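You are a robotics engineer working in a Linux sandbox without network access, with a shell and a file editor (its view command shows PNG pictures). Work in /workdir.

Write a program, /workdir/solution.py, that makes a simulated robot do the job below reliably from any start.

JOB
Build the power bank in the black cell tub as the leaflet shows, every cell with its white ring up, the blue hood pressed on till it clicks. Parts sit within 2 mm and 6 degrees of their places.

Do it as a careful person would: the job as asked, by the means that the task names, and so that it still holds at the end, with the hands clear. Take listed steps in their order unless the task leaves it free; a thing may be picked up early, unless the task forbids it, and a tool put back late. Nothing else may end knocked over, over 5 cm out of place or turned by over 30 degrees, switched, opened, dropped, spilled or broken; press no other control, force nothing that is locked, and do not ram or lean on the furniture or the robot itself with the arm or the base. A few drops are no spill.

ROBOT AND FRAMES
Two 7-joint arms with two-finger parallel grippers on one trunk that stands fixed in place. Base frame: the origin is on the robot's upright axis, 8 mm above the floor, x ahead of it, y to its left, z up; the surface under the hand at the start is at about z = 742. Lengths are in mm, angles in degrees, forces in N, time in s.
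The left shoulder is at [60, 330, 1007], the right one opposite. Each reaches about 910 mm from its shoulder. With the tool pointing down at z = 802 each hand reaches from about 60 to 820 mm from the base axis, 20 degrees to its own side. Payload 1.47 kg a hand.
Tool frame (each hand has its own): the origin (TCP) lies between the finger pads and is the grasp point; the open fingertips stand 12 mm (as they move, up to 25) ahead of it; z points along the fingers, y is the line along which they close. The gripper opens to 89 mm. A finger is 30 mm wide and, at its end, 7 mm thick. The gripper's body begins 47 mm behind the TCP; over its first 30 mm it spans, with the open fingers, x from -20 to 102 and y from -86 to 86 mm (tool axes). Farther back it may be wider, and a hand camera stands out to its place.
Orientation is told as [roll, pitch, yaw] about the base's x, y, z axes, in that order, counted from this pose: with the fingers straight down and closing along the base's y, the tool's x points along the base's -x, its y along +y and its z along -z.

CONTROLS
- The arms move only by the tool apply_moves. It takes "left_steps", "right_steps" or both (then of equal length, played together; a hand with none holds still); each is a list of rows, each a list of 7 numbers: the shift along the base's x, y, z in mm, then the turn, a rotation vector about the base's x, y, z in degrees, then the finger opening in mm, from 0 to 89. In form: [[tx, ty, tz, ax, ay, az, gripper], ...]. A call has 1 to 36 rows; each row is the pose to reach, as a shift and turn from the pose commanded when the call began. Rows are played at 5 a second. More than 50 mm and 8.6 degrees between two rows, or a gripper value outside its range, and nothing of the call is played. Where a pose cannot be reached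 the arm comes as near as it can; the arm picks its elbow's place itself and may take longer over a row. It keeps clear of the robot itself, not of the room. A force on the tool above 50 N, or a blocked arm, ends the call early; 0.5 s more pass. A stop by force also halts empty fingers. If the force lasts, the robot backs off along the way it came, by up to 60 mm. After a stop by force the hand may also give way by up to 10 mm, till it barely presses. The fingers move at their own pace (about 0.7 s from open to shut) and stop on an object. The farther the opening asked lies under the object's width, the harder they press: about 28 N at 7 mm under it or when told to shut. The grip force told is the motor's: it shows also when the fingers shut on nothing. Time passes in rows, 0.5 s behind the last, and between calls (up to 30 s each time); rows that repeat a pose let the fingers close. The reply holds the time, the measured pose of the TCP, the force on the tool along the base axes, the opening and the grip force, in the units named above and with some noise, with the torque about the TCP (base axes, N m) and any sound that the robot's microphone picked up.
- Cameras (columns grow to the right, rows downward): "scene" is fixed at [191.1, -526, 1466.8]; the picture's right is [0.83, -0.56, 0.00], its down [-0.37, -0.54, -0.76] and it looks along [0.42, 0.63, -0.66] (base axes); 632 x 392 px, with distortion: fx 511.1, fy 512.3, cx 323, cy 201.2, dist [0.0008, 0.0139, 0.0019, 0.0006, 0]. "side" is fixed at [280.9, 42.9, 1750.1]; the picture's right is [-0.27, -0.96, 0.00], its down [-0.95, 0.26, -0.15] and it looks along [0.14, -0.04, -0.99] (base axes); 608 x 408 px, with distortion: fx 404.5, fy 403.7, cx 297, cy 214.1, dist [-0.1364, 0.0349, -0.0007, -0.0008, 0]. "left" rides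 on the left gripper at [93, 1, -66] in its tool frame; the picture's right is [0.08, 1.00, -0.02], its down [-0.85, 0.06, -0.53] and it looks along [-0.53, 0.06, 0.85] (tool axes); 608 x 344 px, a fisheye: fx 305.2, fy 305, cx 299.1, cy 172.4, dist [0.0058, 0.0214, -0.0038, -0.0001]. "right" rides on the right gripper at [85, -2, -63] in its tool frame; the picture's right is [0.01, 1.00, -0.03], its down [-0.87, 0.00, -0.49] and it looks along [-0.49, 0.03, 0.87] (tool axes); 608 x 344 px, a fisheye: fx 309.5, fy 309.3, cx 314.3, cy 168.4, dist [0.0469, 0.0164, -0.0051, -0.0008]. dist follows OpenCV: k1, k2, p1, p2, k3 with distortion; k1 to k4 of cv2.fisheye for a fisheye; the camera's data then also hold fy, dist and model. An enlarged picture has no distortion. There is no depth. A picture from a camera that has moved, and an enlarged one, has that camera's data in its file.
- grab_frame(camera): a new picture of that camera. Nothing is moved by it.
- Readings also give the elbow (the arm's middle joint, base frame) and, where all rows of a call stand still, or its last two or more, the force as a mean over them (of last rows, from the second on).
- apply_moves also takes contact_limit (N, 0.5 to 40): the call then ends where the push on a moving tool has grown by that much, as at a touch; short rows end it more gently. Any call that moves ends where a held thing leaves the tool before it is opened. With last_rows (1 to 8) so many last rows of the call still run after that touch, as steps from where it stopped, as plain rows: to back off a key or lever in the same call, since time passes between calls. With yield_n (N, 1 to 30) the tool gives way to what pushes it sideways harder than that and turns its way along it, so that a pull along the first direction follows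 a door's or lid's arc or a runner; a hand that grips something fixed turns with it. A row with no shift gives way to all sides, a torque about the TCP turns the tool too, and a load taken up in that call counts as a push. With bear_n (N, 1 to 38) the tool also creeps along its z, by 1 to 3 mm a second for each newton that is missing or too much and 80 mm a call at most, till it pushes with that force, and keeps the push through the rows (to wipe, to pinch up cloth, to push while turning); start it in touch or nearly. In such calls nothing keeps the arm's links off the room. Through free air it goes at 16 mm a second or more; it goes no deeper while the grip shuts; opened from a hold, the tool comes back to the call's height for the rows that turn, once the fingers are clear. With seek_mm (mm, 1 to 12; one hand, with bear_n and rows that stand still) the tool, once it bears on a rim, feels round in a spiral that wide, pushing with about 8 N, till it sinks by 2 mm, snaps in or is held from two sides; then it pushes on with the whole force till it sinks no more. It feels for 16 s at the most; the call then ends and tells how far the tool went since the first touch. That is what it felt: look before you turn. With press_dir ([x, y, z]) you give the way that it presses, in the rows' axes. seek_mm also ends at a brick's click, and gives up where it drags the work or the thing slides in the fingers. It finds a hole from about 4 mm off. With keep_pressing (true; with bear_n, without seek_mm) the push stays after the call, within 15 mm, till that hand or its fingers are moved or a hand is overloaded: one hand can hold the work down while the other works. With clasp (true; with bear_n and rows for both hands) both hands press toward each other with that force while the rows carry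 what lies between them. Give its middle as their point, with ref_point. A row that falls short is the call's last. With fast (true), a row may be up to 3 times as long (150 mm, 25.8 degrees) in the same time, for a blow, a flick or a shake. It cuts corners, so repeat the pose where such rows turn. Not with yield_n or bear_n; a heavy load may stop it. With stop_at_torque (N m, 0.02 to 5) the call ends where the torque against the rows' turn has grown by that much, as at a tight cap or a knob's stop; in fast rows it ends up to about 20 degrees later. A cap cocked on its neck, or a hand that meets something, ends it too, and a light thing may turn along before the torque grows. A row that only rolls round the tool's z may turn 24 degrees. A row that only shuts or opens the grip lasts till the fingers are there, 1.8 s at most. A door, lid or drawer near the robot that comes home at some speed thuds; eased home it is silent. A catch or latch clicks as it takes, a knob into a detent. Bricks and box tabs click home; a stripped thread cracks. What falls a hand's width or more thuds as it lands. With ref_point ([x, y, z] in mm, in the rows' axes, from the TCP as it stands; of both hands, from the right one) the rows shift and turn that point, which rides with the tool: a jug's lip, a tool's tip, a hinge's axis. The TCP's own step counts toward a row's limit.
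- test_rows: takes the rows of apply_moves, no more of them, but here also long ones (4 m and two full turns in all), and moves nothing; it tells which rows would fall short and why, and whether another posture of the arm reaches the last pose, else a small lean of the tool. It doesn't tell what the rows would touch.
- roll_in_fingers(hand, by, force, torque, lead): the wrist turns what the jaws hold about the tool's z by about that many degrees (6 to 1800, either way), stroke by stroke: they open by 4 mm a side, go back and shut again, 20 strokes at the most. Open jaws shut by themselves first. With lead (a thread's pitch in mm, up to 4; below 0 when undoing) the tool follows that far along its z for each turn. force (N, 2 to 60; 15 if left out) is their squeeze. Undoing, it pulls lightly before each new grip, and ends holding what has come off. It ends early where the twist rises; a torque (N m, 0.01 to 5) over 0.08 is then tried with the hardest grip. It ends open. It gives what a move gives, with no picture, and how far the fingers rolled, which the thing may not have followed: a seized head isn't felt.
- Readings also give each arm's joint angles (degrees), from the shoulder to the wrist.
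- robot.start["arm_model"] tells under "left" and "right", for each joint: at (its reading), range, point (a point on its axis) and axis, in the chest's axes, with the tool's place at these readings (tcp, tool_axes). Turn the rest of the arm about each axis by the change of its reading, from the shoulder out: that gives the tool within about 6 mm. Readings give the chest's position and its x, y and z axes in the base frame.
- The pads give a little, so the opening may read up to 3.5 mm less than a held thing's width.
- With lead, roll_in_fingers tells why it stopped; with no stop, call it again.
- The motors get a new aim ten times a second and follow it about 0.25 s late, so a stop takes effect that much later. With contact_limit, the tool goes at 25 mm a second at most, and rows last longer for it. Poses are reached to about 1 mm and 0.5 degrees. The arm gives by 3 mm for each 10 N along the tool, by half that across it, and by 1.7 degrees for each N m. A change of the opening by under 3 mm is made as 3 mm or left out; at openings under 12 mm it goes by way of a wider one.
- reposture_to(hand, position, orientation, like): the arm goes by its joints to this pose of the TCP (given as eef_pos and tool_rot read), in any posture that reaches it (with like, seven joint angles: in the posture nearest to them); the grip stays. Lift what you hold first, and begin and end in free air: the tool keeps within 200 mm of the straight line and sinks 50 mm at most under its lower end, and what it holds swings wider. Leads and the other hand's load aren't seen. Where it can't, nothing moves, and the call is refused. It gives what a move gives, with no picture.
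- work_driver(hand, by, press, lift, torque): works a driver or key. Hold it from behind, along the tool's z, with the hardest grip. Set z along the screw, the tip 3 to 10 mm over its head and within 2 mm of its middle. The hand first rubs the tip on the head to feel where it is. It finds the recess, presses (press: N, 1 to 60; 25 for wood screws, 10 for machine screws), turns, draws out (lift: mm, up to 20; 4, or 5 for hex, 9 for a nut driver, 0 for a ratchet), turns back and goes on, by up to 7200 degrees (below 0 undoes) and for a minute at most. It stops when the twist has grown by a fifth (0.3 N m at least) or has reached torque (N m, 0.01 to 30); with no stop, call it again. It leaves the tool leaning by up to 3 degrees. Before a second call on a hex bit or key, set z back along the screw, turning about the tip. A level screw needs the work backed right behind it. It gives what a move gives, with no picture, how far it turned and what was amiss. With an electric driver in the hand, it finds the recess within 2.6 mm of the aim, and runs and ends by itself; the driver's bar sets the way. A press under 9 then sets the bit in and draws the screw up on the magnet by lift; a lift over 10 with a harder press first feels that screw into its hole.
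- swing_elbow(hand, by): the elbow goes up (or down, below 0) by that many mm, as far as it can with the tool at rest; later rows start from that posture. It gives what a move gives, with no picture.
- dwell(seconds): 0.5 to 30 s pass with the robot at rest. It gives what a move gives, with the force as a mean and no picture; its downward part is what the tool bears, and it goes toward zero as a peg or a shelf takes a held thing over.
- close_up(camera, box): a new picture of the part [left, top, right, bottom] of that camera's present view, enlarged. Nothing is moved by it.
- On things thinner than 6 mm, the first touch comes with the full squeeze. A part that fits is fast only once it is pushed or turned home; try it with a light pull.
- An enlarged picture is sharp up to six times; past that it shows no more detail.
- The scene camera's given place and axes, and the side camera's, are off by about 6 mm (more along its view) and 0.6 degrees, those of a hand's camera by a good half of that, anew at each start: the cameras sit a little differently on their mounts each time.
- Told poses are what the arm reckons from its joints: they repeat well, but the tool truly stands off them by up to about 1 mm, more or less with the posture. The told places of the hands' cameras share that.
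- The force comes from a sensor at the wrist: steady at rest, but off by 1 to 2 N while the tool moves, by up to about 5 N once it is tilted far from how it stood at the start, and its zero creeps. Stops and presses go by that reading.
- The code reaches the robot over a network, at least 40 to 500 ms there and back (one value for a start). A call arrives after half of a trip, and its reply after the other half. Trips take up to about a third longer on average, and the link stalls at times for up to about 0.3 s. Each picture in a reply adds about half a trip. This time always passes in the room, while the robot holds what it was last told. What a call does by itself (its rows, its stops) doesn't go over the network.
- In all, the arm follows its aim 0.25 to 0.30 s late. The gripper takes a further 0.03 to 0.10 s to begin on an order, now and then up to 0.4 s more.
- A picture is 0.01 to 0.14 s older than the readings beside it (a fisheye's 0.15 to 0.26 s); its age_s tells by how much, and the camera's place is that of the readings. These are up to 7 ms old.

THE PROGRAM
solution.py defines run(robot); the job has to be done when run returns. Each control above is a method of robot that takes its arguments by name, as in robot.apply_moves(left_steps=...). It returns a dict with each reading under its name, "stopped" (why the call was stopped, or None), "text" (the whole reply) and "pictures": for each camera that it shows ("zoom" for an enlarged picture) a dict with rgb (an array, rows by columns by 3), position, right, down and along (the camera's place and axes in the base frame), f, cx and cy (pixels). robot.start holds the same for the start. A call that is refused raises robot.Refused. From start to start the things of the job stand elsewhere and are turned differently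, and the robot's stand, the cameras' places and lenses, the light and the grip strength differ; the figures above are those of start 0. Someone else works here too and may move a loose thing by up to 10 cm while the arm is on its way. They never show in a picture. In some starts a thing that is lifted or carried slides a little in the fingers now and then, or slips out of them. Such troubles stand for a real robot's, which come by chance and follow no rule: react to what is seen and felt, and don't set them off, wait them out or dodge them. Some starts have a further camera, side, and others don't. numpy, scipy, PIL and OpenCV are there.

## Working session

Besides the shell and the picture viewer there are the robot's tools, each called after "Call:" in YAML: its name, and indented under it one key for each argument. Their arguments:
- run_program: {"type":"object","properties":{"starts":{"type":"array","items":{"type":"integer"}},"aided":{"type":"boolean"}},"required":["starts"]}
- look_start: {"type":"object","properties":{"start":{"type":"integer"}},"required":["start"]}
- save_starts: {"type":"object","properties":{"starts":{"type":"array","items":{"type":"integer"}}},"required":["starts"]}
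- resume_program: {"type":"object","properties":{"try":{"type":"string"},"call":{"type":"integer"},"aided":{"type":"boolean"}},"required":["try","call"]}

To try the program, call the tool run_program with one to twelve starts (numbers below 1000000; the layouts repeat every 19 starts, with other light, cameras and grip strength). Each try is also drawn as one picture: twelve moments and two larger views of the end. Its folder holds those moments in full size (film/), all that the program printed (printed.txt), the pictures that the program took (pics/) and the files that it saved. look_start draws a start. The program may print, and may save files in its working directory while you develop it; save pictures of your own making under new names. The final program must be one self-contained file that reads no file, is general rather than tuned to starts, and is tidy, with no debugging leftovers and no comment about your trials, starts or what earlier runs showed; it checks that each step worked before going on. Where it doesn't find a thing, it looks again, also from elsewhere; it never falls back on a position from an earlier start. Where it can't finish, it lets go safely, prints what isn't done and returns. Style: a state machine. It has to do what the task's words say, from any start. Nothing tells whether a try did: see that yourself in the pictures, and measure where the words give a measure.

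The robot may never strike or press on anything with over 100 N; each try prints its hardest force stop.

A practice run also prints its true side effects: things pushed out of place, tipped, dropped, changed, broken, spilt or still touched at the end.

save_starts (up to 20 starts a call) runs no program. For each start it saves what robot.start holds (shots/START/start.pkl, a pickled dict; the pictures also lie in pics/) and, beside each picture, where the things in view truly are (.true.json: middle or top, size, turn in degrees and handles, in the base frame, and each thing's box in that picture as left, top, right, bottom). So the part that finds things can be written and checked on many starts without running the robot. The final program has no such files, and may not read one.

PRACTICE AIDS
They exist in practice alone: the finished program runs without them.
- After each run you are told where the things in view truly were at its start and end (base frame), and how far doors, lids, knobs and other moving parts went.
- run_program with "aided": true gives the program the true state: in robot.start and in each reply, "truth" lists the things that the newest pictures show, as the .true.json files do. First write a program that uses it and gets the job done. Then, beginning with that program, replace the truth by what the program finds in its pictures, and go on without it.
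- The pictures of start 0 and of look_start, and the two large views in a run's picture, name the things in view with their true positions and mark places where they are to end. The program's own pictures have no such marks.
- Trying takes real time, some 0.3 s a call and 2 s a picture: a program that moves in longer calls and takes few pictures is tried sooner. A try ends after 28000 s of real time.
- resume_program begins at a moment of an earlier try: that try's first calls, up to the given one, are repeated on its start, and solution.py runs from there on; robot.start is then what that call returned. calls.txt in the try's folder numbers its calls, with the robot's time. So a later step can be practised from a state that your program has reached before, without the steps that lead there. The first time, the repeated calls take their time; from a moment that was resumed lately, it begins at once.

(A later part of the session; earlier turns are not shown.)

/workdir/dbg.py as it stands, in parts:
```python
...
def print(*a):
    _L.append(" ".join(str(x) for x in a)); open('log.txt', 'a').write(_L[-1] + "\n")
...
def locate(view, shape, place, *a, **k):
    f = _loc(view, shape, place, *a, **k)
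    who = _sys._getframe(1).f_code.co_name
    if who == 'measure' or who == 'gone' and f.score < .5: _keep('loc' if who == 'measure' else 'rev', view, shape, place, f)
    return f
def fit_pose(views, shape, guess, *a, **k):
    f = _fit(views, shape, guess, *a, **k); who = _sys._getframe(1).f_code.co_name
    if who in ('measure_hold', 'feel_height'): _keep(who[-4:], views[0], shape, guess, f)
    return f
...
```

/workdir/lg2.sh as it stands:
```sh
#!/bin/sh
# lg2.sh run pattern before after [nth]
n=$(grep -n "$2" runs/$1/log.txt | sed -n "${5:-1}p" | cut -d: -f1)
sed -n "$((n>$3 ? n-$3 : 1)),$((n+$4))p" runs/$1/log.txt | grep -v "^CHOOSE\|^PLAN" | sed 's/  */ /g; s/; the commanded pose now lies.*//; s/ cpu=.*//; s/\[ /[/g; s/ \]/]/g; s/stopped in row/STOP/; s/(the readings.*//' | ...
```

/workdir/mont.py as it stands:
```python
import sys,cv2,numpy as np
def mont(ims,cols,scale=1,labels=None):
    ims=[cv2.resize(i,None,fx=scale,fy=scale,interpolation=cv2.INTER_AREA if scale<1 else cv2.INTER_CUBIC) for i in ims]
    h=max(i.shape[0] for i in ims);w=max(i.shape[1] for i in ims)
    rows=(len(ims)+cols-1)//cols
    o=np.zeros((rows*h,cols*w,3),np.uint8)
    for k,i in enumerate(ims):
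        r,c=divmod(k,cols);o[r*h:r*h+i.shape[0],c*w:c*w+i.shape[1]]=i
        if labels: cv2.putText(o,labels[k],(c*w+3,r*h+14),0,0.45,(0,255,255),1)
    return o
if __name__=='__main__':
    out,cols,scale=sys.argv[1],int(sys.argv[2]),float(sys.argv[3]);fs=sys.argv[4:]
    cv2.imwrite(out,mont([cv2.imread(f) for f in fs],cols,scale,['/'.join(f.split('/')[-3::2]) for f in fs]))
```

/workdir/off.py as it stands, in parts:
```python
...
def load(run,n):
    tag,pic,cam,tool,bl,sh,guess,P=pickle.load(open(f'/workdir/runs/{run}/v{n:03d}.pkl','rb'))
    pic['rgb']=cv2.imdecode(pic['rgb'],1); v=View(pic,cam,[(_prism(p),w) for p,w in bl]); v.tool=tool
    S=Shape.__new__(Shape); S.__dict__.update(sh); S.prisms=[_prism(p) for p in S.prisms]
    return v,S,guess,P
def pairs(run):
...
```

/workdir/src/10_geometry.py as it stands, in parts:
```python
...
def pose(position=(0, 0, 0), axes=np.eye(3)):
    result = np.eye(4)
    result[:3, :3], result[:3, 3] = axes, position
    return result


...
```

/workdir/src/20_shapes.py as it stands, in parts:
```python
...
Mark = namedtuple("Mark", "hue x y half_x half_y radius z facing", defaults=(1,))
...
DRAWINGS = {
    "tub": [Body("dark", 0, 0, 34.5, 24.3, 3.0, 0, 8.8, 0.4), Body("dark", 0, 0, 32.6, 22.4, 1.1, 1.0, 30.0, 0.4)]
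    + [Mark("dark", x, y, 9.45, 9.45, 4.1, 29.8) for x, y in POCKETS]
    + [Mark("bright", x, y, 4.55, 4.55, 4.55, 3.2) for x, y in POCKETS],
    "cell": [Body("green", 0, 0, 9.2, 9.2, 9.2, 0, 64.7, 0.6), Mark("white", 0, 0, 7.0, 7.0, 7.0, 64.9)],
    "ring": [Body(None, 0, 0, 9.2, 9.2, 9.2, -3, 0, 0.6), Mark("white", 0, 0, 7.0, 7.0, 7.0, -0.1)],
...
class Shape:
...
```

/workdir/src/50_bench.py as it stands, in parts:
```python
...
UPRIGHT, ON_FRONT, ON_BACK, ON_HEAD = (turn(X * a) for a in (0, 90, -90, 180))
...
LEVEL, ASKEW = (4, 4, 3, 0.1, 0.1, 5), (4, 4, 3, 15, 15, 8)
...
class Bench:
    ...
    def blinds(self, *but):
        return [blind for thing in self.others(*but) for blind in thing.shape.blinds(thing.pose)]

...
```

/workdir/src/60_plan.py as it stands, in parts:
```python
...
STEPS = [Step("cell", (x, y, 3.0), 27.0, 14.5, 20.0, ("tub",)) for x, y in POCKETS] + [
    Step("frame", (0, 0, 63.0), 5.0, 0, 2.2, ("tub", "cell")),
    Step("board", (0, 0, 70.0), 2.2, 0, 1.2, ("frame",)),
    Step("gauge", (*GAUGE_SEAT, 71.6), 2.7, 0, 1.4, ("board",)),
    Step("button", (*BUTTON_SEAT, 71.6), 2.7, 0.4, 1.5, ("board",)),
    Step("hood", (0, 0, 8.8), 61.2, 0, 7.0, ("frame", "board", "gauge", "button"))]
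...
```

```bash
cd /workdir && grep scale runs/022_start8/log.txt; W=120 ./lg2.sh 022_start8 'INSERT gauge' 0 125 | grep -v "hyp" | awk 'NR>9' | sed 's/(right hand): touch//' ; grep -A4 "^ALIGN cell" runs/022_start8/log.txt | grep joint; cat zs.py
```

```text
  scale 0.9486 table 747.5 [('left', array([-3.21, -2.03, 12.33])), ('right', array([-3.9 , -4.15,  2.37]))]
 mv [-1.27 -3.04 5.09] [-0.36 0.78 -0.3] F [-0.2 0. 0.4] w 20.9 7 
 mv [-0.11 -1.61 3.98] [-0.46 0.07 0.11] F [-0.5 -0.4 2.] w 20.9 7 STOP 7 
 mv [0.72 -0.43 6.01] [0.04 0.08 -0.39] F [-0.4 -0.1 0.3] w 20.9 7 
 mv [0.99 -0.07 3.92] [0.14 0.08 -0.39] F [-0.5 0.1 1.5] w 20.9 7 STOP 8 
 mv [-1.55 -0.21 6.11] [0.04 0.08 0.21] F [-0.1 0.1 0.4] w 20.9 7 
 mv [-0.65 0.01 4.01] [0.04 0.08 0.21] F [-0.4 -0.1 2.1] w 20.9 7 STOP 10 
 mv [1.13 0.91 5.81] [0.04 0.08 0.21] F [-0.4 0. 0.4] w 20.9 7 
 mv [2.16 1.86 4.43] [0.24 -0.42 -0.29] F [-0.3 -0.3 1.9] w 20.9 7 STOP 9 
 mv [-2.17 -1.75 6.3] [-0.26 0.17 0.21] F [-0.4 0.2 0.4] w 20.9 7 
 mv [-1.23 -1.16 4.5] [-0.16 0.18 0.21] F [-0.3 -0.1 1.9] w 20.9 7 STOP 9 
 mv [-1.19 0.6 6.33] [0.24 -0.32 -0.29] F [-0.4 0. 0.4] w 20.9 7 
 mv [-0.3 0.9 3.9] [-0.26 0.17 0.21] F [-0.3 -0.1 1.9] w 20.9 7 STOP 11 
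 mv [1.2 -0.82 5.83] [0.25 -0.32 0.21] F [-0.3 0. 0.4] w 20.9 7 
 mv [1.74 -0.25 4.] [-0.16 0.08 -0.19] F [-0.4 -0.5 2.] w 20.9 7 STOP 10 
 mv [0.44 1.84 5.9] [-0.16 0.08 -0.19] F [-0.4 -0.1 0.5] w 20.9 7 
 mv [0.76 2.07 3.7] [-0.16 -0.12 -0.19] F [-0.4 -0.4 2.3] w 20.9 7 STOP 10 
 mv [0.41 -1.78 5.8] [-0.16 -0.12 -0.19] F [-0.5 0.1 0.4] w 20.9 7 
 mv [0.41 -1.55 4.2] [-0.16 -0.12 -0.19] F [-0.8 -0.2 2.3] w 20.9 7 STOP 9 
 mv [1.39 -0.15 6.33] [0.34 0.38 0.21] F [-0.3 0. 0.3] w 20.9 7 
 mv [1.97 0.48 4.03] [0.34 0.28 0.31] F [-0.4 -0.1 1.8] w 20.9 7 STOP 9 
 mv [-2.27 -0.31 6.] [-0.16 -0.22 -0.19] F [-0.3 -0.1 0.4] w 20.9 7 
 mv [-1.56 0. 4.4] [-0.16 -0.22 -0.19] F [-0.4 -0.3 2.4] w 20.9 7 STOP 9 
 mv [-2.05 -0.76 20.2] [-0.16 -0.22 -0.19] F [-0.3 0. 0.3] w 20.9 
Setback: the gauge didn't go in
 right w21 final True [446. -55. 790.] lean [0. -0.] yaw -134 strain 0.0 [387. 18. 843.] lean [0. -0.] yaw -64 strain 0.
ALIGN gauge right t=627
 v76 loc 0.91 698 [-0.41 4.39 2.45] [0.02 -0.01 0.91]
 v77 loc 0.84 549 [-0.69 0.44 0.25] [0.04 -0.01 -0.09]
 joint 0.80 [390.01 36.66 748.8] axis [-0. -0. 1.] yaw 27.25
 v78 hold 0.79 368 [0.21 -0.43 0.32] [-3.24 -1.94 -0.56]
 SLID [-0.2 -0. -0.3] [-0.2 -3.8 0.6] tilt 4 true-est [-1.2 0.1 -1.] tilt 4
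INSERT gauge right t=632
 mv [-0.63 0.67 19.64] [0.07 0.08 0.17] F [-0.5 0.1 0.6] w 20.9 
 mv [-0.36 0.04 5.03] [-0.02 0.08 0.07] F [-0.5 0. 0.4] w 20.9 4 
 mv [-0.04 0.44 2.53] [-0.02 0.08 0.07] F [-0.7 0.1 0.9] w 20.9 4 STOP 5 
 mv [0.03 -0.95 5.33] [-0.02 0.08 0.07] F [-0.4 0.2 0.3] w 20.9 10 
 mv [-0.1 -0.46 2.93] [-0.03 0.18 0.07] F [-0.7 -0.1 1.5] w 20.9 10 STOP 10 
 mv [0.28 0.61 5.03] [-0.02 0.08 0.07] F [-0.4 0.4 0.5] w 20.9 7 
 mv [0.51 1.5 3.53] [-0.02 0.08 0.07] F [-0.8 -0.5 1.7] w 20.9 7 STOP 8 
 mv [-0.22 -1.25 5.73] [-0.02 -0.42 0.03] F [-0.4 0.4 0.5] w 20.9 7 
 mv [0.54 -1. 4.43] [-0.02 -0.32 0.04] F [-0.6 0.1 2.] w 20.9 7 STOP 8 
 mv [0.31 -0.11 6.93] [-0.03 0.18 0.07] F [-0.4 0.3 0.3] w 20.9 7 
 mv [1.21 0.33 4.33] [-0.03 0.18 0.07] F [-0.7 0. 2.] w 20.9 7 STOP 8 
 mv [-1.71 -0.62 6.43] [-0.03 0.18 -0.43] F [-0.3 0.2 0.4] w 20.9 7 
 mv [-0.8 -0.09 4.24] [0.08 -0.12 0.05] F [-0.5 0. 2.2] w 20.9 7 STOP 10 
 mv [0.95 0.39 6.34] [0.08 -0.22 0.05] F [-0.5 0.2 0.4] w 20.9 7 
 mv [0.61 1.51 2.93] [-0.02 -0.12 0.05] F [-0.7 -0.1 1.2] w 20.9 7 STOP 10 
 mv [-0.76 -0.76 5.24] [0.08 -0.22 0.05] F [-0.3 0.2 0.6] w 20.9 7 
 mv [-0.09 -0.45 4.24] [0.08 -0.12 0.05] F [-0.6 0. 2.2] w 20.9 7 STOP 8 
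 mv [-1.65 0.59 6.34] [0.07 0.28 0.08] F [-0.3 0.2 0.5] w 20.9 7 
 mv [-0.62 0.85 4.54] [0.07 0.28 0.08] F [-0.9 -0.2 1.9] w 20.9 7 STOP 10 
 mv [0.97 -1. 6.24] [0.08 -0.12 0.15] F [-0.5 0.3 0.6] w 20.9 7 
 mv [1.56 -0.96 4.34] [0.08 -0.12 0.05] F [-0.6 0. 2.2] w 20.9 7 STOP 9 
 mv [-0.42 2.19 6.44] [0.08 -0.12 0.15] F [-0.3 0.3 0.5] w 20.9 7 
 mv [0.32 2.22 2.93] [-0.02 -0.12 -0.15] F [-0.2 0.2 1.3] w 20.9 7 STOP 10 
 mv [0.23 -2.11 4.93] [-0.02 -0.22 0.35] F [-0.6 0.3 0.7] w 20.9 7 
 mv [0.72 -1.89 4.34] [0.08 -0.12 0.35] F [-0.4 -0.1 2.4] w 20.9 7 STOP 9 
 mv [1.54 0.07 6.14] [0.08 -0.12 -0.15] F [-0.3 0.2 0.6] w 20.9 7 
 mv [2.17 0.42 4.24] [0.08 -0.12 -0.15] F [-0.5 -0.2 2.1] w 20.9 7 STOP 9 
 mv [-2.91 -0.69 6.24] [0.07 0.38 -0.11] F [-0.3 0.2 0.5] w 20.9 7 
 mv [-1.96 -0.25 4.44] [0.07 0.28 -0.12] F [-0.6 -0.2 2.1] w 20.9 7 STOP 8 
 mv [-2.22 0.33 19.94] [0.07 0.28 -0.12] F [-0.5 0.1 0.5] w 20.9 
Setback: the gauge didn't go in
 right w21 final False [446. -55. 790.] lean [0. -0.] yaw -134 strain 0.0 [582. -32. 775.] lean [0. -0.] yaw -150 strain
SET_DOWN gauge right t=694
 mv [-0.92 -0.64 -0.24] [-0.22 0.13 0.2] F [-0.6 0. 0.6] w 20.9 
 v79 hold 0.95 370 [-0.03 -0.04 0.12] [-0.5 0.62 0.07]
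 hold [0. 0. -0.1] [-0.1 -0.8 -0.1] tilt 1 true-est [-1. 0.7 -0.9] tilt 1
 mv [-0.25 -0.25 -0.35] [-0.29 -0.15 0.26] F [-0.3 -0.1 0.6] w 20.9 5 
 mv [0.15 0.15 3.75] [-0.29 -0.15 0.26] F [-0.4 0.1 1.1] w 20.9 3 STOP 8 
 mv [-1.2 -0.4 0.5] [0. -0. -0.5] F [-0.5 0. 0.6] w 26.0 
 mv [-0.5 -0.2 0.05] [0. -0. -0.25] F [-0.5 0. 0.5] w 26.0 
EXAMINE gauge right t=708
 v80 exa 0.76 920
 v81 exa 0.76 920
 EXAMINED [584.73 -29.01 751.8] axis [0. -0. 1.] true-est [-0.7 -1. -0.8] tilt 0
 left w21 final True [582. -31. 776.] lean [0. 0.] yaw 30 strain 0.0 [387. 21. 843.] lean [0. -0.] yaw 117 strain 0.0
APPROACH gauge left t=58
 v82 loc 1.00 481 [-1.08 -0.54 -0.41] [0.01 -0.01 0.47]
 v83 loc 1.00 447 [-0.81 -0.32 -0.4] [0.03 -0.04 -0.12]
 joint 1.00 [583.91 -29.31 746.12] axis [-0. -0. 1.] yaw -59.16
GRASP gauge left t=735
 mv [0.25 -0.49 0.06] [-0.05 0.09 0.26] F [-0.8 -0.3 0.1] w 31.6 
 mv [0.15 -0.29 -0.14] [0. 0. 0.26] F [-0.7 -0.5 0.] w 31.6 4 
 mv [0.12 -0.25 -0.02] [0. 0. 0.22] F [-0.7 -0.3 0.] w 20.9 
 mv [0.15 0.11 0.36] [0. 0. 0.26] F [-0.7 -0.6 -0.2] w 20.9 
ALIGN gauge left t=743
 v84 loc 0.86 688 [-2.36 3.47 0.87] [0.02 0. 0.5]
 v85 loc 0.82 354 [0.03 -0.18 0.04] [-0.01 0. -0.09]
 joint 0.85 [388.16 39.21 748.07] axis [0. -0. 1.] yaw 27.71
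 v86 hold 0.91 376 [0.11 -0.24 0.02] [0.05 0.18 0.1]
 hold [0.3 0. -0.] [-0.1 -0.1 -0.1] tilt 0 true-est [0.9 -0.3 1.4] tilt 0
INSERT gauge left t=751
 mv [0.51 -0.07 20.79] [-0.07 -0.06 -0.17] F [-0.8 -0.6 0.1] w 20.9 
 mv [-0.13 -0.41 4.69] [-0.07 -0.06 -0.17] F [-0.7 -0.4 0.] w 20.9 4 
 mv [-0.04 -0.37 0.09] [-0.07 0.04 -0.17] F [-0.5 -0.7 0.8] w 20.9 4 STOP 9 (left hand): touch
 mv [0.01 -0.37 0.09] [-0.07 -0.06 -0.17] F [-0.7 -0.5 0.2] w 26.0 
 mv [0.36 -0.56 16.29] [-0.07 -0.06 -0.07] F [-0.6 -0.5 0.1] w 26.0 
CHECK gauge left t=760
 v87 loc 1.00 389 [-0.31 -1.47 1.18] [0.01 0.01 -0.42]
 v88 loc 1.00 427 [-0.02 0.25 0.63] [0. 0. 0.06]
 joint 1.00 [382.82 27.18 815.98] axis [0. -0. 1.] yaw 27.32
 STRAY 0.27
 STRAY 0.27
RESULT gauge [-0.48 -1.03 0.64] [0. 0. -0.4]
EXAMINE button left t=766
   joint 0.81 [386.94  32.77 746.51] axis [ 0. -0.  1.] yaw 27.14
   joint 0.85 [386.68  33.39 745.27] axis [ 0. -0.  1.] yaw 27.00
   joint 0.82 [386.84  33.05 747.05] axis [ 0. -0.  1.] yaw 27.02
   joint 0.67 [387.25  32.68 747.4 ] axis [ 0. -0.  1.] yaw 26.80
   joint 0.84 [387.23  33.04 746.82] axis [ 0. -0.  1.] yaw 26.80
   joint 0.81 [387.36  33.06 747.63] axis [ 0. -0.  1.] yaw 26.90
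import sys,glob,re
F=lambda l:[float(v) for v in re.findall(r'-?\d+\.?\d*',l)]
for d in sorted(sum((glob.glob(f'/workdir/runs/{a}_*') for a in sys.argv[1:]),[])):
    L=open(d+'/log.txt').read().splitlines(); o=[]; st=''
    for i,l in enumerate(L):
        w=l.split()
        if not w: continue
        if w[0]=='scale': s,T=F(l)[:2]
        if w[0].isupper() and 't=' in l:
            if st=='INSERT' and kind!='cell': o[-1]+='(%+.1f %.0fN)'%min(h)
            st,kind,arm=w[:3]; h=[]
        if st=='ALIGN' and w[0]=='joint' and len(w)>3: o.append('%s%s%+.1f'%(kind[:2] if kind!='cell' else '',arm[0].upper(),F(l)[3]-T))
        if st=='INSERT' and w[0]=='mv': h.append((F(l)[2],F(l)[8]))
    print(d[-7:],*o)
```

```bash
cd /workdir && python mont.py /tmp/m.png 4 0.62 runs/022_start8/v0{58,59,67,68,73,74,75,76,77,78,79,80}.jpg
```

```text
(no output)
```

View /tmp/m.png

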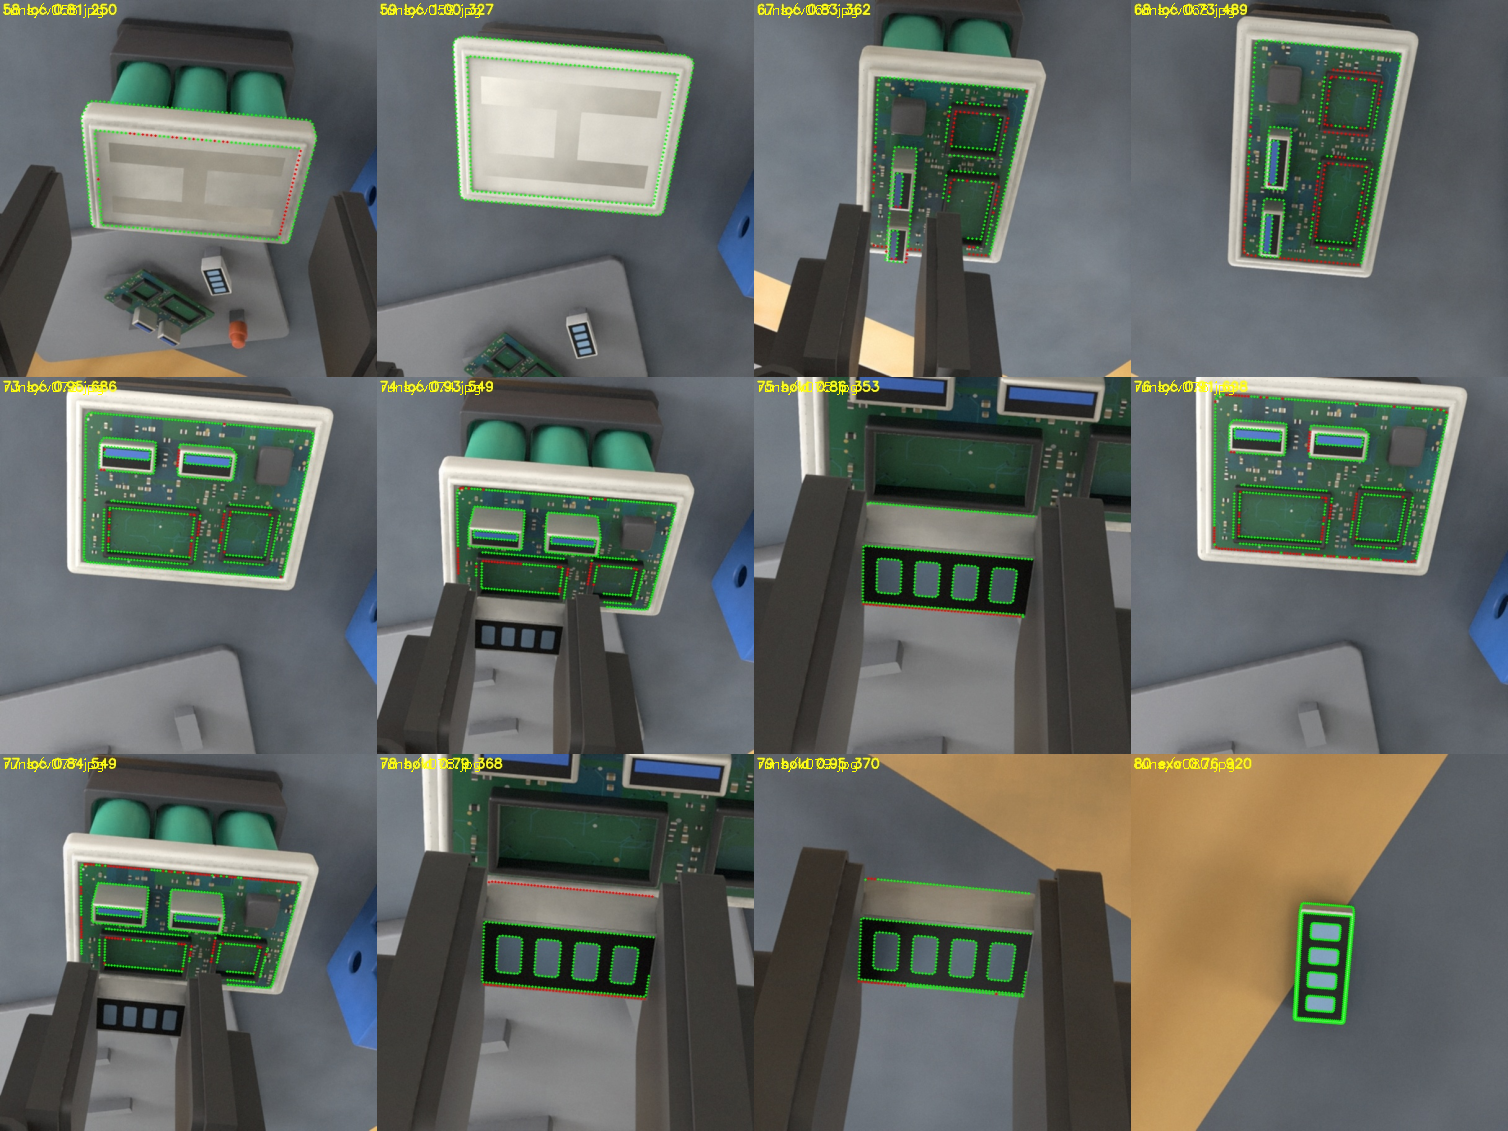

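```bash
cd /workdir && ls runs | tr '\n' ' '; python zs.py 015 016 017 018 019 022 2>&1 | cut -c1-260; grep -l "self.levels" runs/0{15,16,17,18,19,22}*/solution.py | tr '\n' ' '
```

```text
002_start0 003_start0 004_start0 005_start8 006_start8 007_start4 007_start7 008_start13 008_start18 008_start4 008_start7 009_start0 010_start0 010_start1 011_start0 012_start0 013_start0 013_start1 013_start6 014_start0 014_start2 014_start3 014_start4 015_start6 016_start6 017_start6 018_start1 019_start2 019_start4 019_start5 019_start7 020_start7 021_start7 022_start10 022_start11 022_start7 022_start8 022_start9 023_start9 024_start9 _start6
_start6
_start6
_start1
_start2 R+0.9 R+0.1 R+0.4 R+0.6 R+1.3 R+0.5 frR+0.8(-0.9 -0N) boR+0.5(-0.8 0N) gaR+0.9(-0.8 -0N) buR+0.7(-0.8 0N) hoR+0.7(-0.5 -0N)
_start4 L+0.3 L-0.3 L+0.1 L-0.2 L-1.8 L-1.6 L-1.4 frL-0.1(-0.9 0N) boL+0.2(-0.7 0N) gaL+0.5(-0.3 0N) buR-0.8(+0.0 1N) hoR+0.2(-0.4 -0N)
_start5 R-0.2 R-2.1 R-0.6 R+0.1 R-0.2 R-1.1 frR-0.8(-0.2 -0N) boR+0.3(-1.4 0N) gaR-0.2(-0.8 -0N) buR-0.6(-0.3 1N) hoR+1.9(-3.1 0N)
_start7 R+1.2 R+0.9 R+1.2 R+1.5 R+1.7 R+0.8 frR+0.5(-0.3 -0N) boR+2.0(-0.6 -0N) gaR+1.4(+0.1 8N) gaR+1.2(-0.6 -0N)
start10 R+1.3 R+2.2 L+1.3 L+0.3 L+1.0 L+2.0 frL+0.2(-1.4 -0N) boL+1.1(-1.1 0N) boL+0.8(-1.7 -0N) gaL+0.8(+0.6 0N) buL+0.5(+0.6 0N) hoL+1.1(+0.7 0N)
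start11 R-0.1 R-0.7 R+0.4 R+0.6 R+0.3 R-0.6 frR-0.3(+1.1 3N) boR+0.6(+0.3 1N) gaR+0.2(-0.4 2N) buR+0.4(+1.5 4N) hoR+1.0(+0.7 1N)
_start7 R-0.2 R-0.2 R+0.3 R+0.2 R+0.4 L-0.1
_start8 R-1.0 R-2.2 R-0.5 R-0.1 R-0.7 R+0.1 frR-0.4(+1.6 2N) boR+0.4(+1.4 1N) gaR+1.6(+3.0 13N) gaR+1.3(+2.5 1N) gaL+0.6(+0.1 0N) buL-0.5(+0.6 0N) hoR+0.6(-0.8 0N)
_start9
runs/022_start10/solution.py runs/022_start11/solution.py runs/022_start7/solution.py runs/022_start8/solution.py runs/022_start9/solution.py 
```

```bash
cd /workdir && ./lg2.sh 022_start7 'no hand' 12 30 | grep -v "^ mv"; python mont.py /tmp/m.png 4 0.62 runs/022_start7/v0{32,33,34,35,36,37,52,53}.jpg
```

```text
RESULT cell [0.68 -0.04 0.19] [-0.1 0. 5.]
EXAMINE cell right t=404
 v52 exa 0.78 179
 v53 exa 0.78 179
 hyp 0.78 179 [615. -1. 785.] [0. 0. -1.]
 hyp 0.58 327 [615. -1. 785.] [0.01 -0.02 1.]
 hyp 0.56 331 [615. -1. 785.] [-0. -0. 1.]
 hyp 0.15 266 [618. -7. 800.] [-0.02 1. 0.]
 EXAMINED [614.91 -0.64 785.32] axis [0. 0. -1.] true-est [0.1 0.6 -0.3] tilt 180
Setback: no hand can bring the cell to its seat
EXAMINE cell right t=412
 v54 exa 0.71 335
 v55 exa 0.71 335
 hyp 0.99 182 [614. -0. 786.] [-0.01 0.01 -1.]
 hyp 0.98 182 [614. -0. 786.] [-0. 0. -1.]
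 hyp 0.71 335 [614. -0. 786.] [0. -0. 1.]
 EXAMINED [614.29 -0.26 785.57] axis [0. -0. 1.] true-est [0.7 0.3 -0.6] tilt 180
 left w17 final True [614. -0. 829.] lean [0. 0.] yaw -63 strain 0.2 [365. 140. 845.] lean [-0. 0.] yaw -143 strain 0.0
APPROACH cell left t=57
 v56 loc 0.62 138 [1.43 1.55 -0.12] [0.09 -0.01 0.93]
 v57 loc 0.73 172 [-0.15 0.1 -0.05] [0.05 -0.03 -1.5]
 joint 0.67 [615.67 1.19 754.8] axis [0. -0. 1.] yaw 116.56
GRASP cell left t=455
ALIGN cell left t=462
 v58 loc 0.64 259 [0.37 0.65 -0.07] [-0.02 0. -0.42]
 v59 loc 0.69 235 [-0.27 0.31 0.07] [-0.02 0.02 0.53]
 joint 0.63 [369.52 119.23 753.9] axis [0. 0. 1.] yaw 127.38
 v60 hold 0.59 151 [0.82 0.65 -0.62] [0.23 0.36 0.02]
 hold [1.1 0.2 0.6] [0.4 -0.2 -0.] tilt 1 true-est [-1.3 -1.1 -0.8] tilt 179
INSERT cell left t=470
```

View /tmp/m.png

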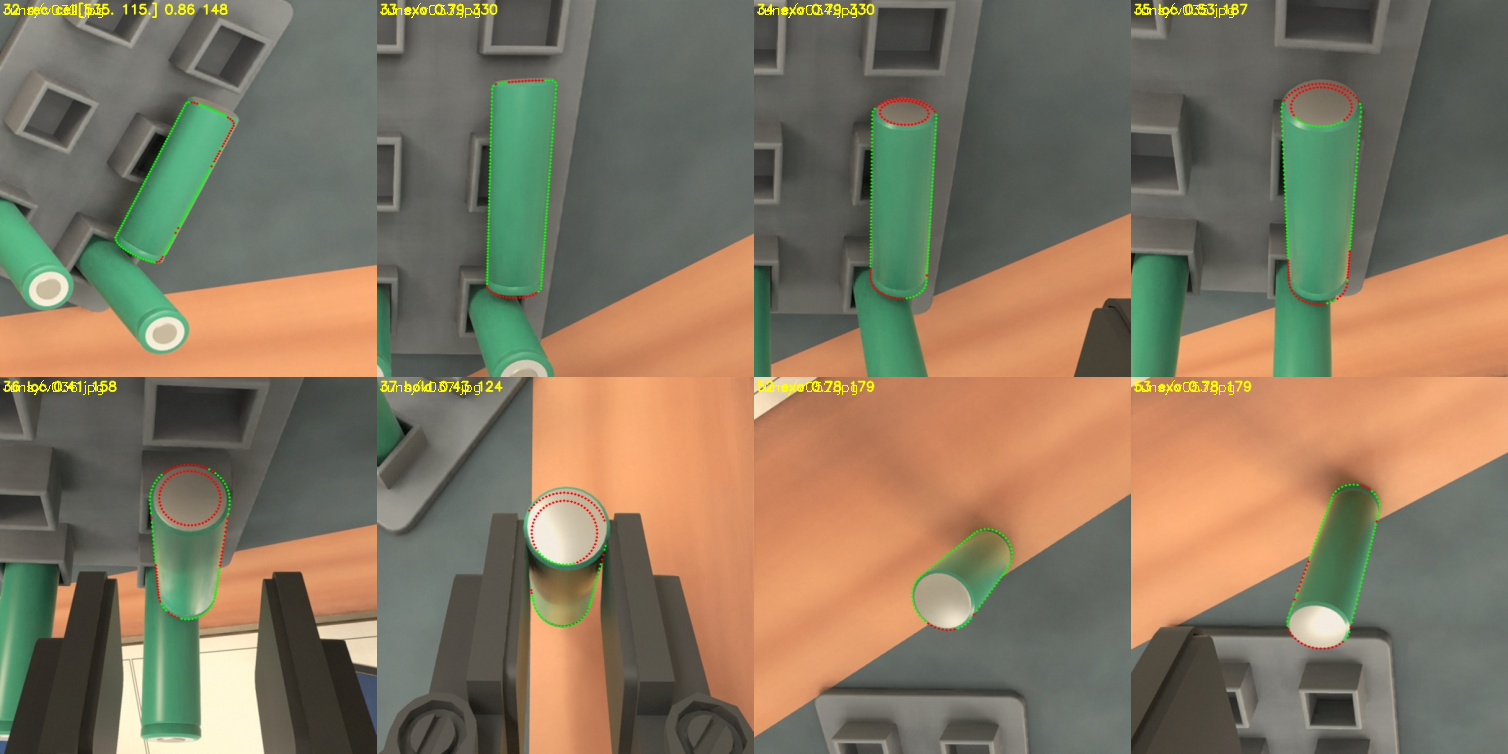

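```bash
cd /workdir && W=120 ./lg2.sh 022_start10 'ALIGN board' 0 48 | grep -v "hyp"; grep -B2 SLID runs/022_start10/log.txt | tail -3; cat > /tmp/a.py <<'E'
from off import *
s=float([l for l in open('runs/022_start7/log.txt') if 'scale' in l][0].split()[1])
for r in (8.0,8.2,8.4,8.6):
    d=DRAWINGS['cell']+[Mark('white',0,0,r,r,r,0,-1)]
    sh=Shape(d,s); flip=pose([0,0,65*s],ON_HEAD)
    o=[]
    for a,b,wrong in ((33,34,1),(35,36,1),(52,53,0),(54,55,1),(56,57,1),(30,31,0),(38,39,0)):
        v1,_,_,P=load('022_start7',a); v2,_,_,P=load('022_start7',b)
        if wrong: P=P@flip
        f,g=[fit_pose([v1,v2],sh,Q,LEVEL) for Q in (P,P@flip)]
        o.append('%.2f/%.2f'%(f.score,g.score))
    print(r,*o)
E
PYTHONPATH=. python /tmp/a.py
```

```text
ALIGN board left t=464
 v75 loc 0.93 418 [-0.24 0.1 0.07] [-0. -0.02 -0.17]
 v76 loc 0.78 150 [-0.01 0.54 -0.73] [0.01 0.01 0.02]
 joint 0.87 [317.6 -236.32 749.39] axis [-0. 0. 1.] yaw 151.49
 v77 hold 0.97 185 [0.66 -0.21 -0.5] [0.1 -0.08 0.05]
 hold [0.7 -0.1 0.5] [0.1 0. -0.1] tilt 0 true-est [-1.2 -0.6 0.1] tilt 0
INSERT board left t=470
 mv [-0.61 -0.28 15.15] [-0.22 -0.08 -0.02] F [0. -0.3 -0.1] w 5.6 
 mv [0.19 -0.07 4.85] [-0.22 -0.08 -0.02] F [0. -0.4 0.1] w 5.6 4 
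 mv [-0.22 -0.27 0.04] [-0.22 0.02 -0.02] F [-0.1 -0.1 2.5] w 5.6 4 
 mv [-0.13 -0.22 0.04] [-0.22 0.02 -0.02] F [0. -0.1 2.5] w 5.6 
 mv [-0.13 -0.22 -1.06] [-0.22 0.02 -0.02] F [0. -0.4 0.2] w 12.1 
 mv [0.17 0.11 15.42] [-0.12 0.02 -0.02] F [0.1 -0.4 -0.2] w 12.1 
CHECK board left t=480
 v78 loc 0.79 232 [-0.5 0.61 -0.17] [-0.02 0. 0.14]
 v79 loc 0.81 411 [0.25 -0.13 0.05] [-0. 0. 0.02]
 joint 0.80 [317.35 -235.89 816.59] axis [0. 0. 1.] yaw 151.63
 STRAY 1.84
 STRAY 0.25
Setback: the board doesn't sit in its place
RESULT board [-0.17 0.41 0.25] [0. 0. 0.1]
EXAMINE board left t=484
 v80 exa 0.79 713
 v81 exa 0.79 713
 EXAMINED [317.7 -235.63 821.44] axis [0. 0. 1.] true-est [-0.7 -0.4 0.6] tilt 0
 left w6 final True [319. -247. 846.] lean [-0. 0.] yaw 152 strain 0.0 [319. -248. 846.] lean [-0. -0.] yaw 151 strain 0
APPROACH board left t=492
 v82 loc 0.82 410 [-0.37 -0.22 0.45] [-0.01 0. -0.09]
 v83 loc 0.76 217 [-0.24 0.44 -0.08] [-0.02 0. 0.]
 joint 0.78 [317.49 -235.96 817.03] axis [-0. 0. 1.] yaw 151.71
GRASP board left t=504
 mv [0.23 -0.02 0.16] [0.01 0.22 -0.01] F [0.1 -0.6 -0.2] w 16.4 
 mv [0.23 0.08 -0.54] [0.01 0.22 -0.01] F [0.1 -0.1 0.] w 16.4 4 
 mv [0.21 -0.02 -0.09] [0.01 0.2 -0.01] F [-0.1 -0.4 0.] w 5.6 
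 mv [-0.17 -0.02 0.26] [-0.04 0.14 -0.01] F [0.1 -0.4 -0.2] w 5.6 
ALIGN board left t=511
 v84 loc 0.91 418 [-0. 0.15 0.16] [0. -0.01 0.13]
 v85 loc 0.75 150 [0.62 -0.23 0.5] [0.01 0.01 0.04]
 joint 0.83 [317.44 -236.08 749.12] axis [-0. -0. 1.] yaw 151.63
 v86 hold 0.60 182 [0.34 -0.18 -0.46] [0.58 1.24 0.21]
 SLID [3. -0.2 2.3] [0.2 -0. 0.1] tilt 0 true-est [-0.5 -0.7 1.] tilt 1
INSERT board left t=516
 mv [-0.14 -0.09 13.8] [-0.22 -0.02 -0.06] F [0. -0.3 -0.1] w 5.6 
   joint 0.72 [ 316.97 -235.47  748.76] axis [ 0. -0.  1.] yaw 152.05
   v104 hold 0.99 80 [ 0.57  0.11 -0.18] [ 2.44 -1.93 -0.03]
  SLID [ 0.4 -0.2  0.2] [ 3.1 -0.5  0. ] tilt 3 true-est [-0.9 -0.3  0.2] tilt 4Traceback (most recent call last):
  File "/tmp/a.py", line 1, in <module>
    from off import *
  File "/workdir/off.py", line 2, in <module>
    for _f in sorted(glob.glob('/workdir/src/*.py')): exec(compile(open(_f).read(),_f,'exec'))
                                                      ~~~~^^^^^^^^^^^^^^^^^^^^^^^^^^^^^^^^^^^^
  File "/workdir/src/10_geometry.py", line 13, in <module>
    import cv2
ModuleNotFoundError: No module named 'cv2'
```

```bash
cd /workdir && cp /tmp/a.py a.py && python a.py;  python mont.py /tmp/m.png 4 0.62 runs/022_start10/v0{76,77,78,79,83,86}.jpg runs/022_start10/v104.jpg
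```

```text
8.0 0.77/0.80 0.67/0.48 0.74/0.56 0.87/0.70 0.93/0.68 0.86/0.52 0.82/0.40
8.2 0.78/0.80 0.68/0.48 0.73/0.56 0.86/0.70 0.93/0.68 0.86/0.45 0.82/0.41
8.4 0.79/0.80 0.68/0.48 0.74/0.56 0.86/0.70 0.93/0.68 0.86/0.47 0.82/0.51
8.6 0.78/0.80 0.67/0.48 0.74/0.56 0.86/0.70 0.93/0.68 0.86/0.45 0.82/0.45
```

View /tmp/m.png

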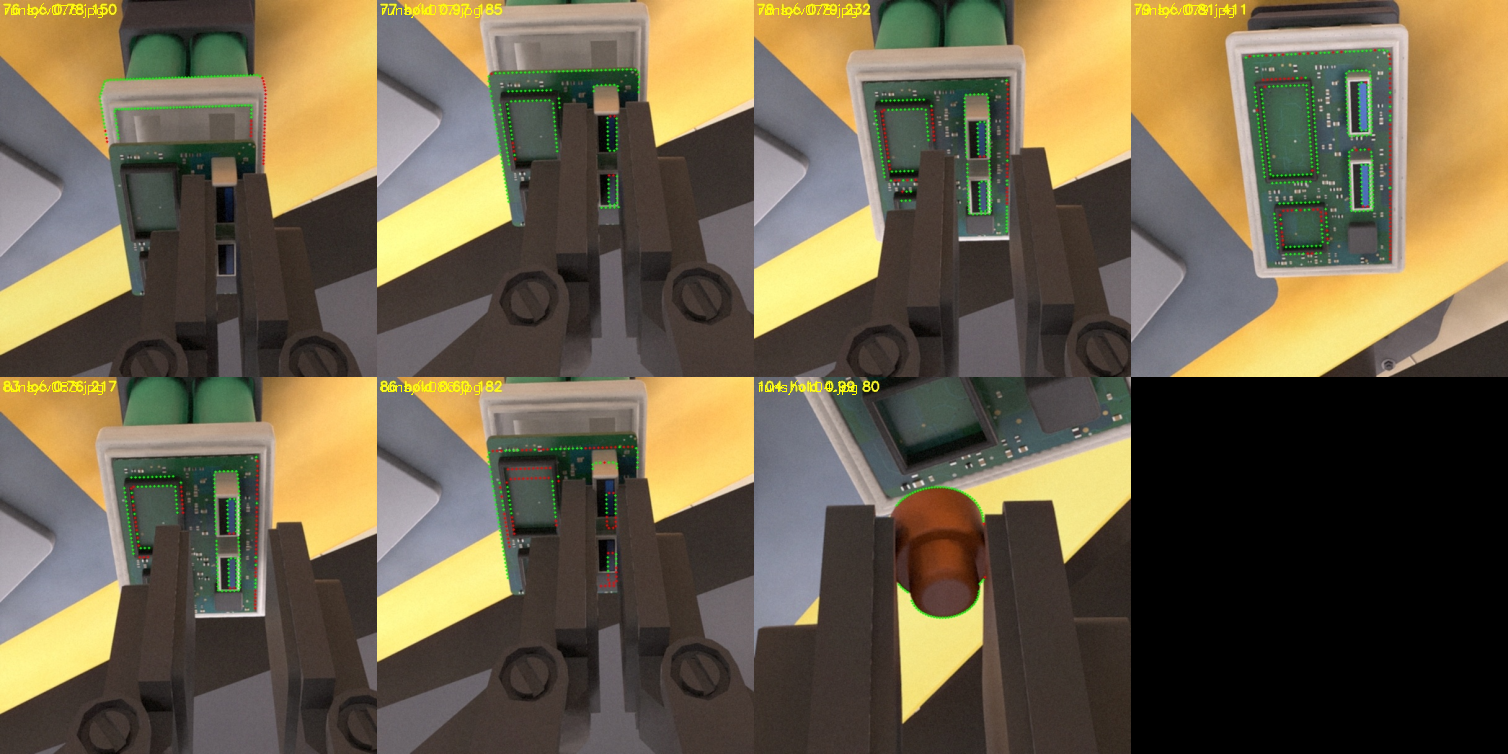

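```bash
cd /workdir && cat > a.py <<'E'
from off import *
for run in ('022_start7','022_start8','022_start10','022_start11','019_start2','019_start4','019_start5'):
    ps=pairs(run); o=[]
    for inner in (None,4.0,4.3):
        sc=[]
        for st,kind,arm,s,a,b in ps:
            if kind!='cell' or st=='ALIGN': continue
            d=DRAWINGS['cell']+[Mark('white',0,0,8.3,8.3,8.3,0,-1)]+([Mark('dark',0,0,inner,inner,inner,64.9)] if inner else [])
            sh=Shape(d,s); flip=pose([0,0,65*s],ON_HEAD)
            v1,_,_,P=load(run,a); v2,_,_,P=load(run,b)
            sc.append([fit_pose([v1,v2],sh,Q,LEVEL).score for Q in (P,P@flip)])
        sc=np.array(sc); o.append('%s: %.2f min %.2f / %.2f  mindiff %.2f'%(inner,sc[:,0].mean(),sc.max(1).min(),sc[:,1].mean(),np.abs(sc[:,0]-sc[:,1]).min()))
    print(run,*o,sep=' | ')
    for i,(st,kind,arm,s,a,b) in enumerate(ps):
        if st=='CHECK' and kind not in ('cell','hood'):
            _,G,_,B=load(run,ps[i-1][5]); v1,S,_,_=load(run,a); v2,S,_,P=load(run,b)
            P=fit_pose([v1,v2],S,P,LEVEL).pose
            vs=[]
            for v in (v1,v2):
                w=copy.copy(v); w.blinds=v.blinds[:6]+S.blinds(P); vs.append(w)
            far=locate(vs[1],G,B,7); j=fit_pose(vs,G,far.pose if far.pose is not None else B,LEVEL,(1.0,0.5))
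            seat=pose(np.array([t.seat for t in STEPS if t.kind==kind][0])*s)
            if j.pose is not None: print('    ',kind,'far %.2f %d joint %.2f'%(far.score,far.seen,j.score),(P-j.pose@seat)[:3,3].round(1),end='')
    print()
E
python a.py
```

```text
022_start7 | None: 0.78 min 0.49 / 0.53  mindiff 0.09 | 4.0: 0.71 min 0.49 / 0.53  mindiff 0.16 | 4.3: 0.75 min 0.49 / 0.53  mindiff 0.18

022_start8 | None: 0.75 min 0.57 / 0.43  mindiff 0.07 | 4.0: 0.67 min 0.51 / 0.43  mindiff 0.00 | 4.3: 0.72 min 0.56 / 0.43  mindiff 0.17
     frame far 0.96 47 joint 0.76 [1.  0.8 0.4]     board far 1.00 434 joint 1.00 [ 0.4 -0.2  0. ]     gauge far 0.83 580 joint 0.85 [0.2 0.1 0.3]     button far 0.85 615 joint 0.76 [ 0.   0.2 -0.3]
022_start10 | None: 0.82 min 0.68 / 0.43  mindiff 0.27 | 4.0: 0.76 min 0.51 / 0.43  mindiff 0.15 | 4.3: 0.80 min 0.66 / 0.43  mindiff 0.28
     frame far 0.98 50 joint 0.75 [-0.5 -0.   0.2]     board far 0.92 225 joint 0.89 [-0.1  0.2 -0.1]     board far 0.96 422 joint 0.92 [-0.3 -0.1  0. ]     gauge far 0.95 587 joint 0.87 [-0.   0.3  0.2]     button far 0.80 376 joint 0.74 [-0.5 -0.1 -0.6]
022_start11 | None: 0.88 min 0.79 / 0.47  mindiff 0.27 | 4.0: 0.78 min 0.68 / 0.47  mindiff 0.20 | 4.3: 0.83 min 0.75 / 0.47  mindiff 0.26
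     frame far 1.00 45 joint 0.81 [ 0.3 -0.3 -0. ]     board far 1.00 421 joint 1.00 [-0.2  0.3 -0. ]     gauge far 0.78 585 joint 0.80 [ 0.1 -0.1  0.3]     button far 0.82 700 joint 0.78 [-0.   0.1  0. ]
019_start2 | None: 0.80 min 0.65 / 0.44  mindiff 0.20 | 4.0: 0.74 min 0.59 / 0.44  mindiff 0.12 | 4.3: 0.78 min 0.63 / 0.44  mindiff 0.18
     frame far 1.00 48 joint 0.76 [0.1 1.  0.7]     board far 1.00 434 joint 0.98 [ 0.5 -0.  -0.1]     gauge far 0.89 470 joint 0.91 [-0.   0.3  0.4]     button far 0.88 340 joint 0.82 [-0.3 -0.   0. ]
019_start4 | None: 0.87 min 0.61 / 0.51  mindiff 0.23 | 4.0: 0.76 min 0.53 / 0.51  mindiff 0.15 | 4.3: 0.84 min 0.64 / 0.51  mindiff 0.24
     frame far 0.70 84 joint 0.66 [ 0.7  0.5 -0.4]     board far 1.00 424 joint 1.00 [-0.2  0.  -0.2]     gauge far 0.88 433 joint 0.81 [0.4 0.2 0.3]     button far 0.80 323 joint 0.71 [ 0.2  0.1 -0. ]
019_start5 | None: 0.85 min 0.78 / 0.44  mindiff 0.30 | 4.0: 0.74 min 0.67 / 0.44  mindiff 0.18 | 4.3: 0.80 min 0.72 / 0.44  mindiff 0.26
     frame far 0.62 47 joint 0.71 [ 0.7 -0.5  0.5]     board far 1.00 436 joint 0.97 [-0.1  0.4 -0.1]     gauge far 0.96 411 joint 0.91 [0.  0.1 0.3]     button far 0.81 326 joint 0.72 [0.1 0.  0.2]
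```

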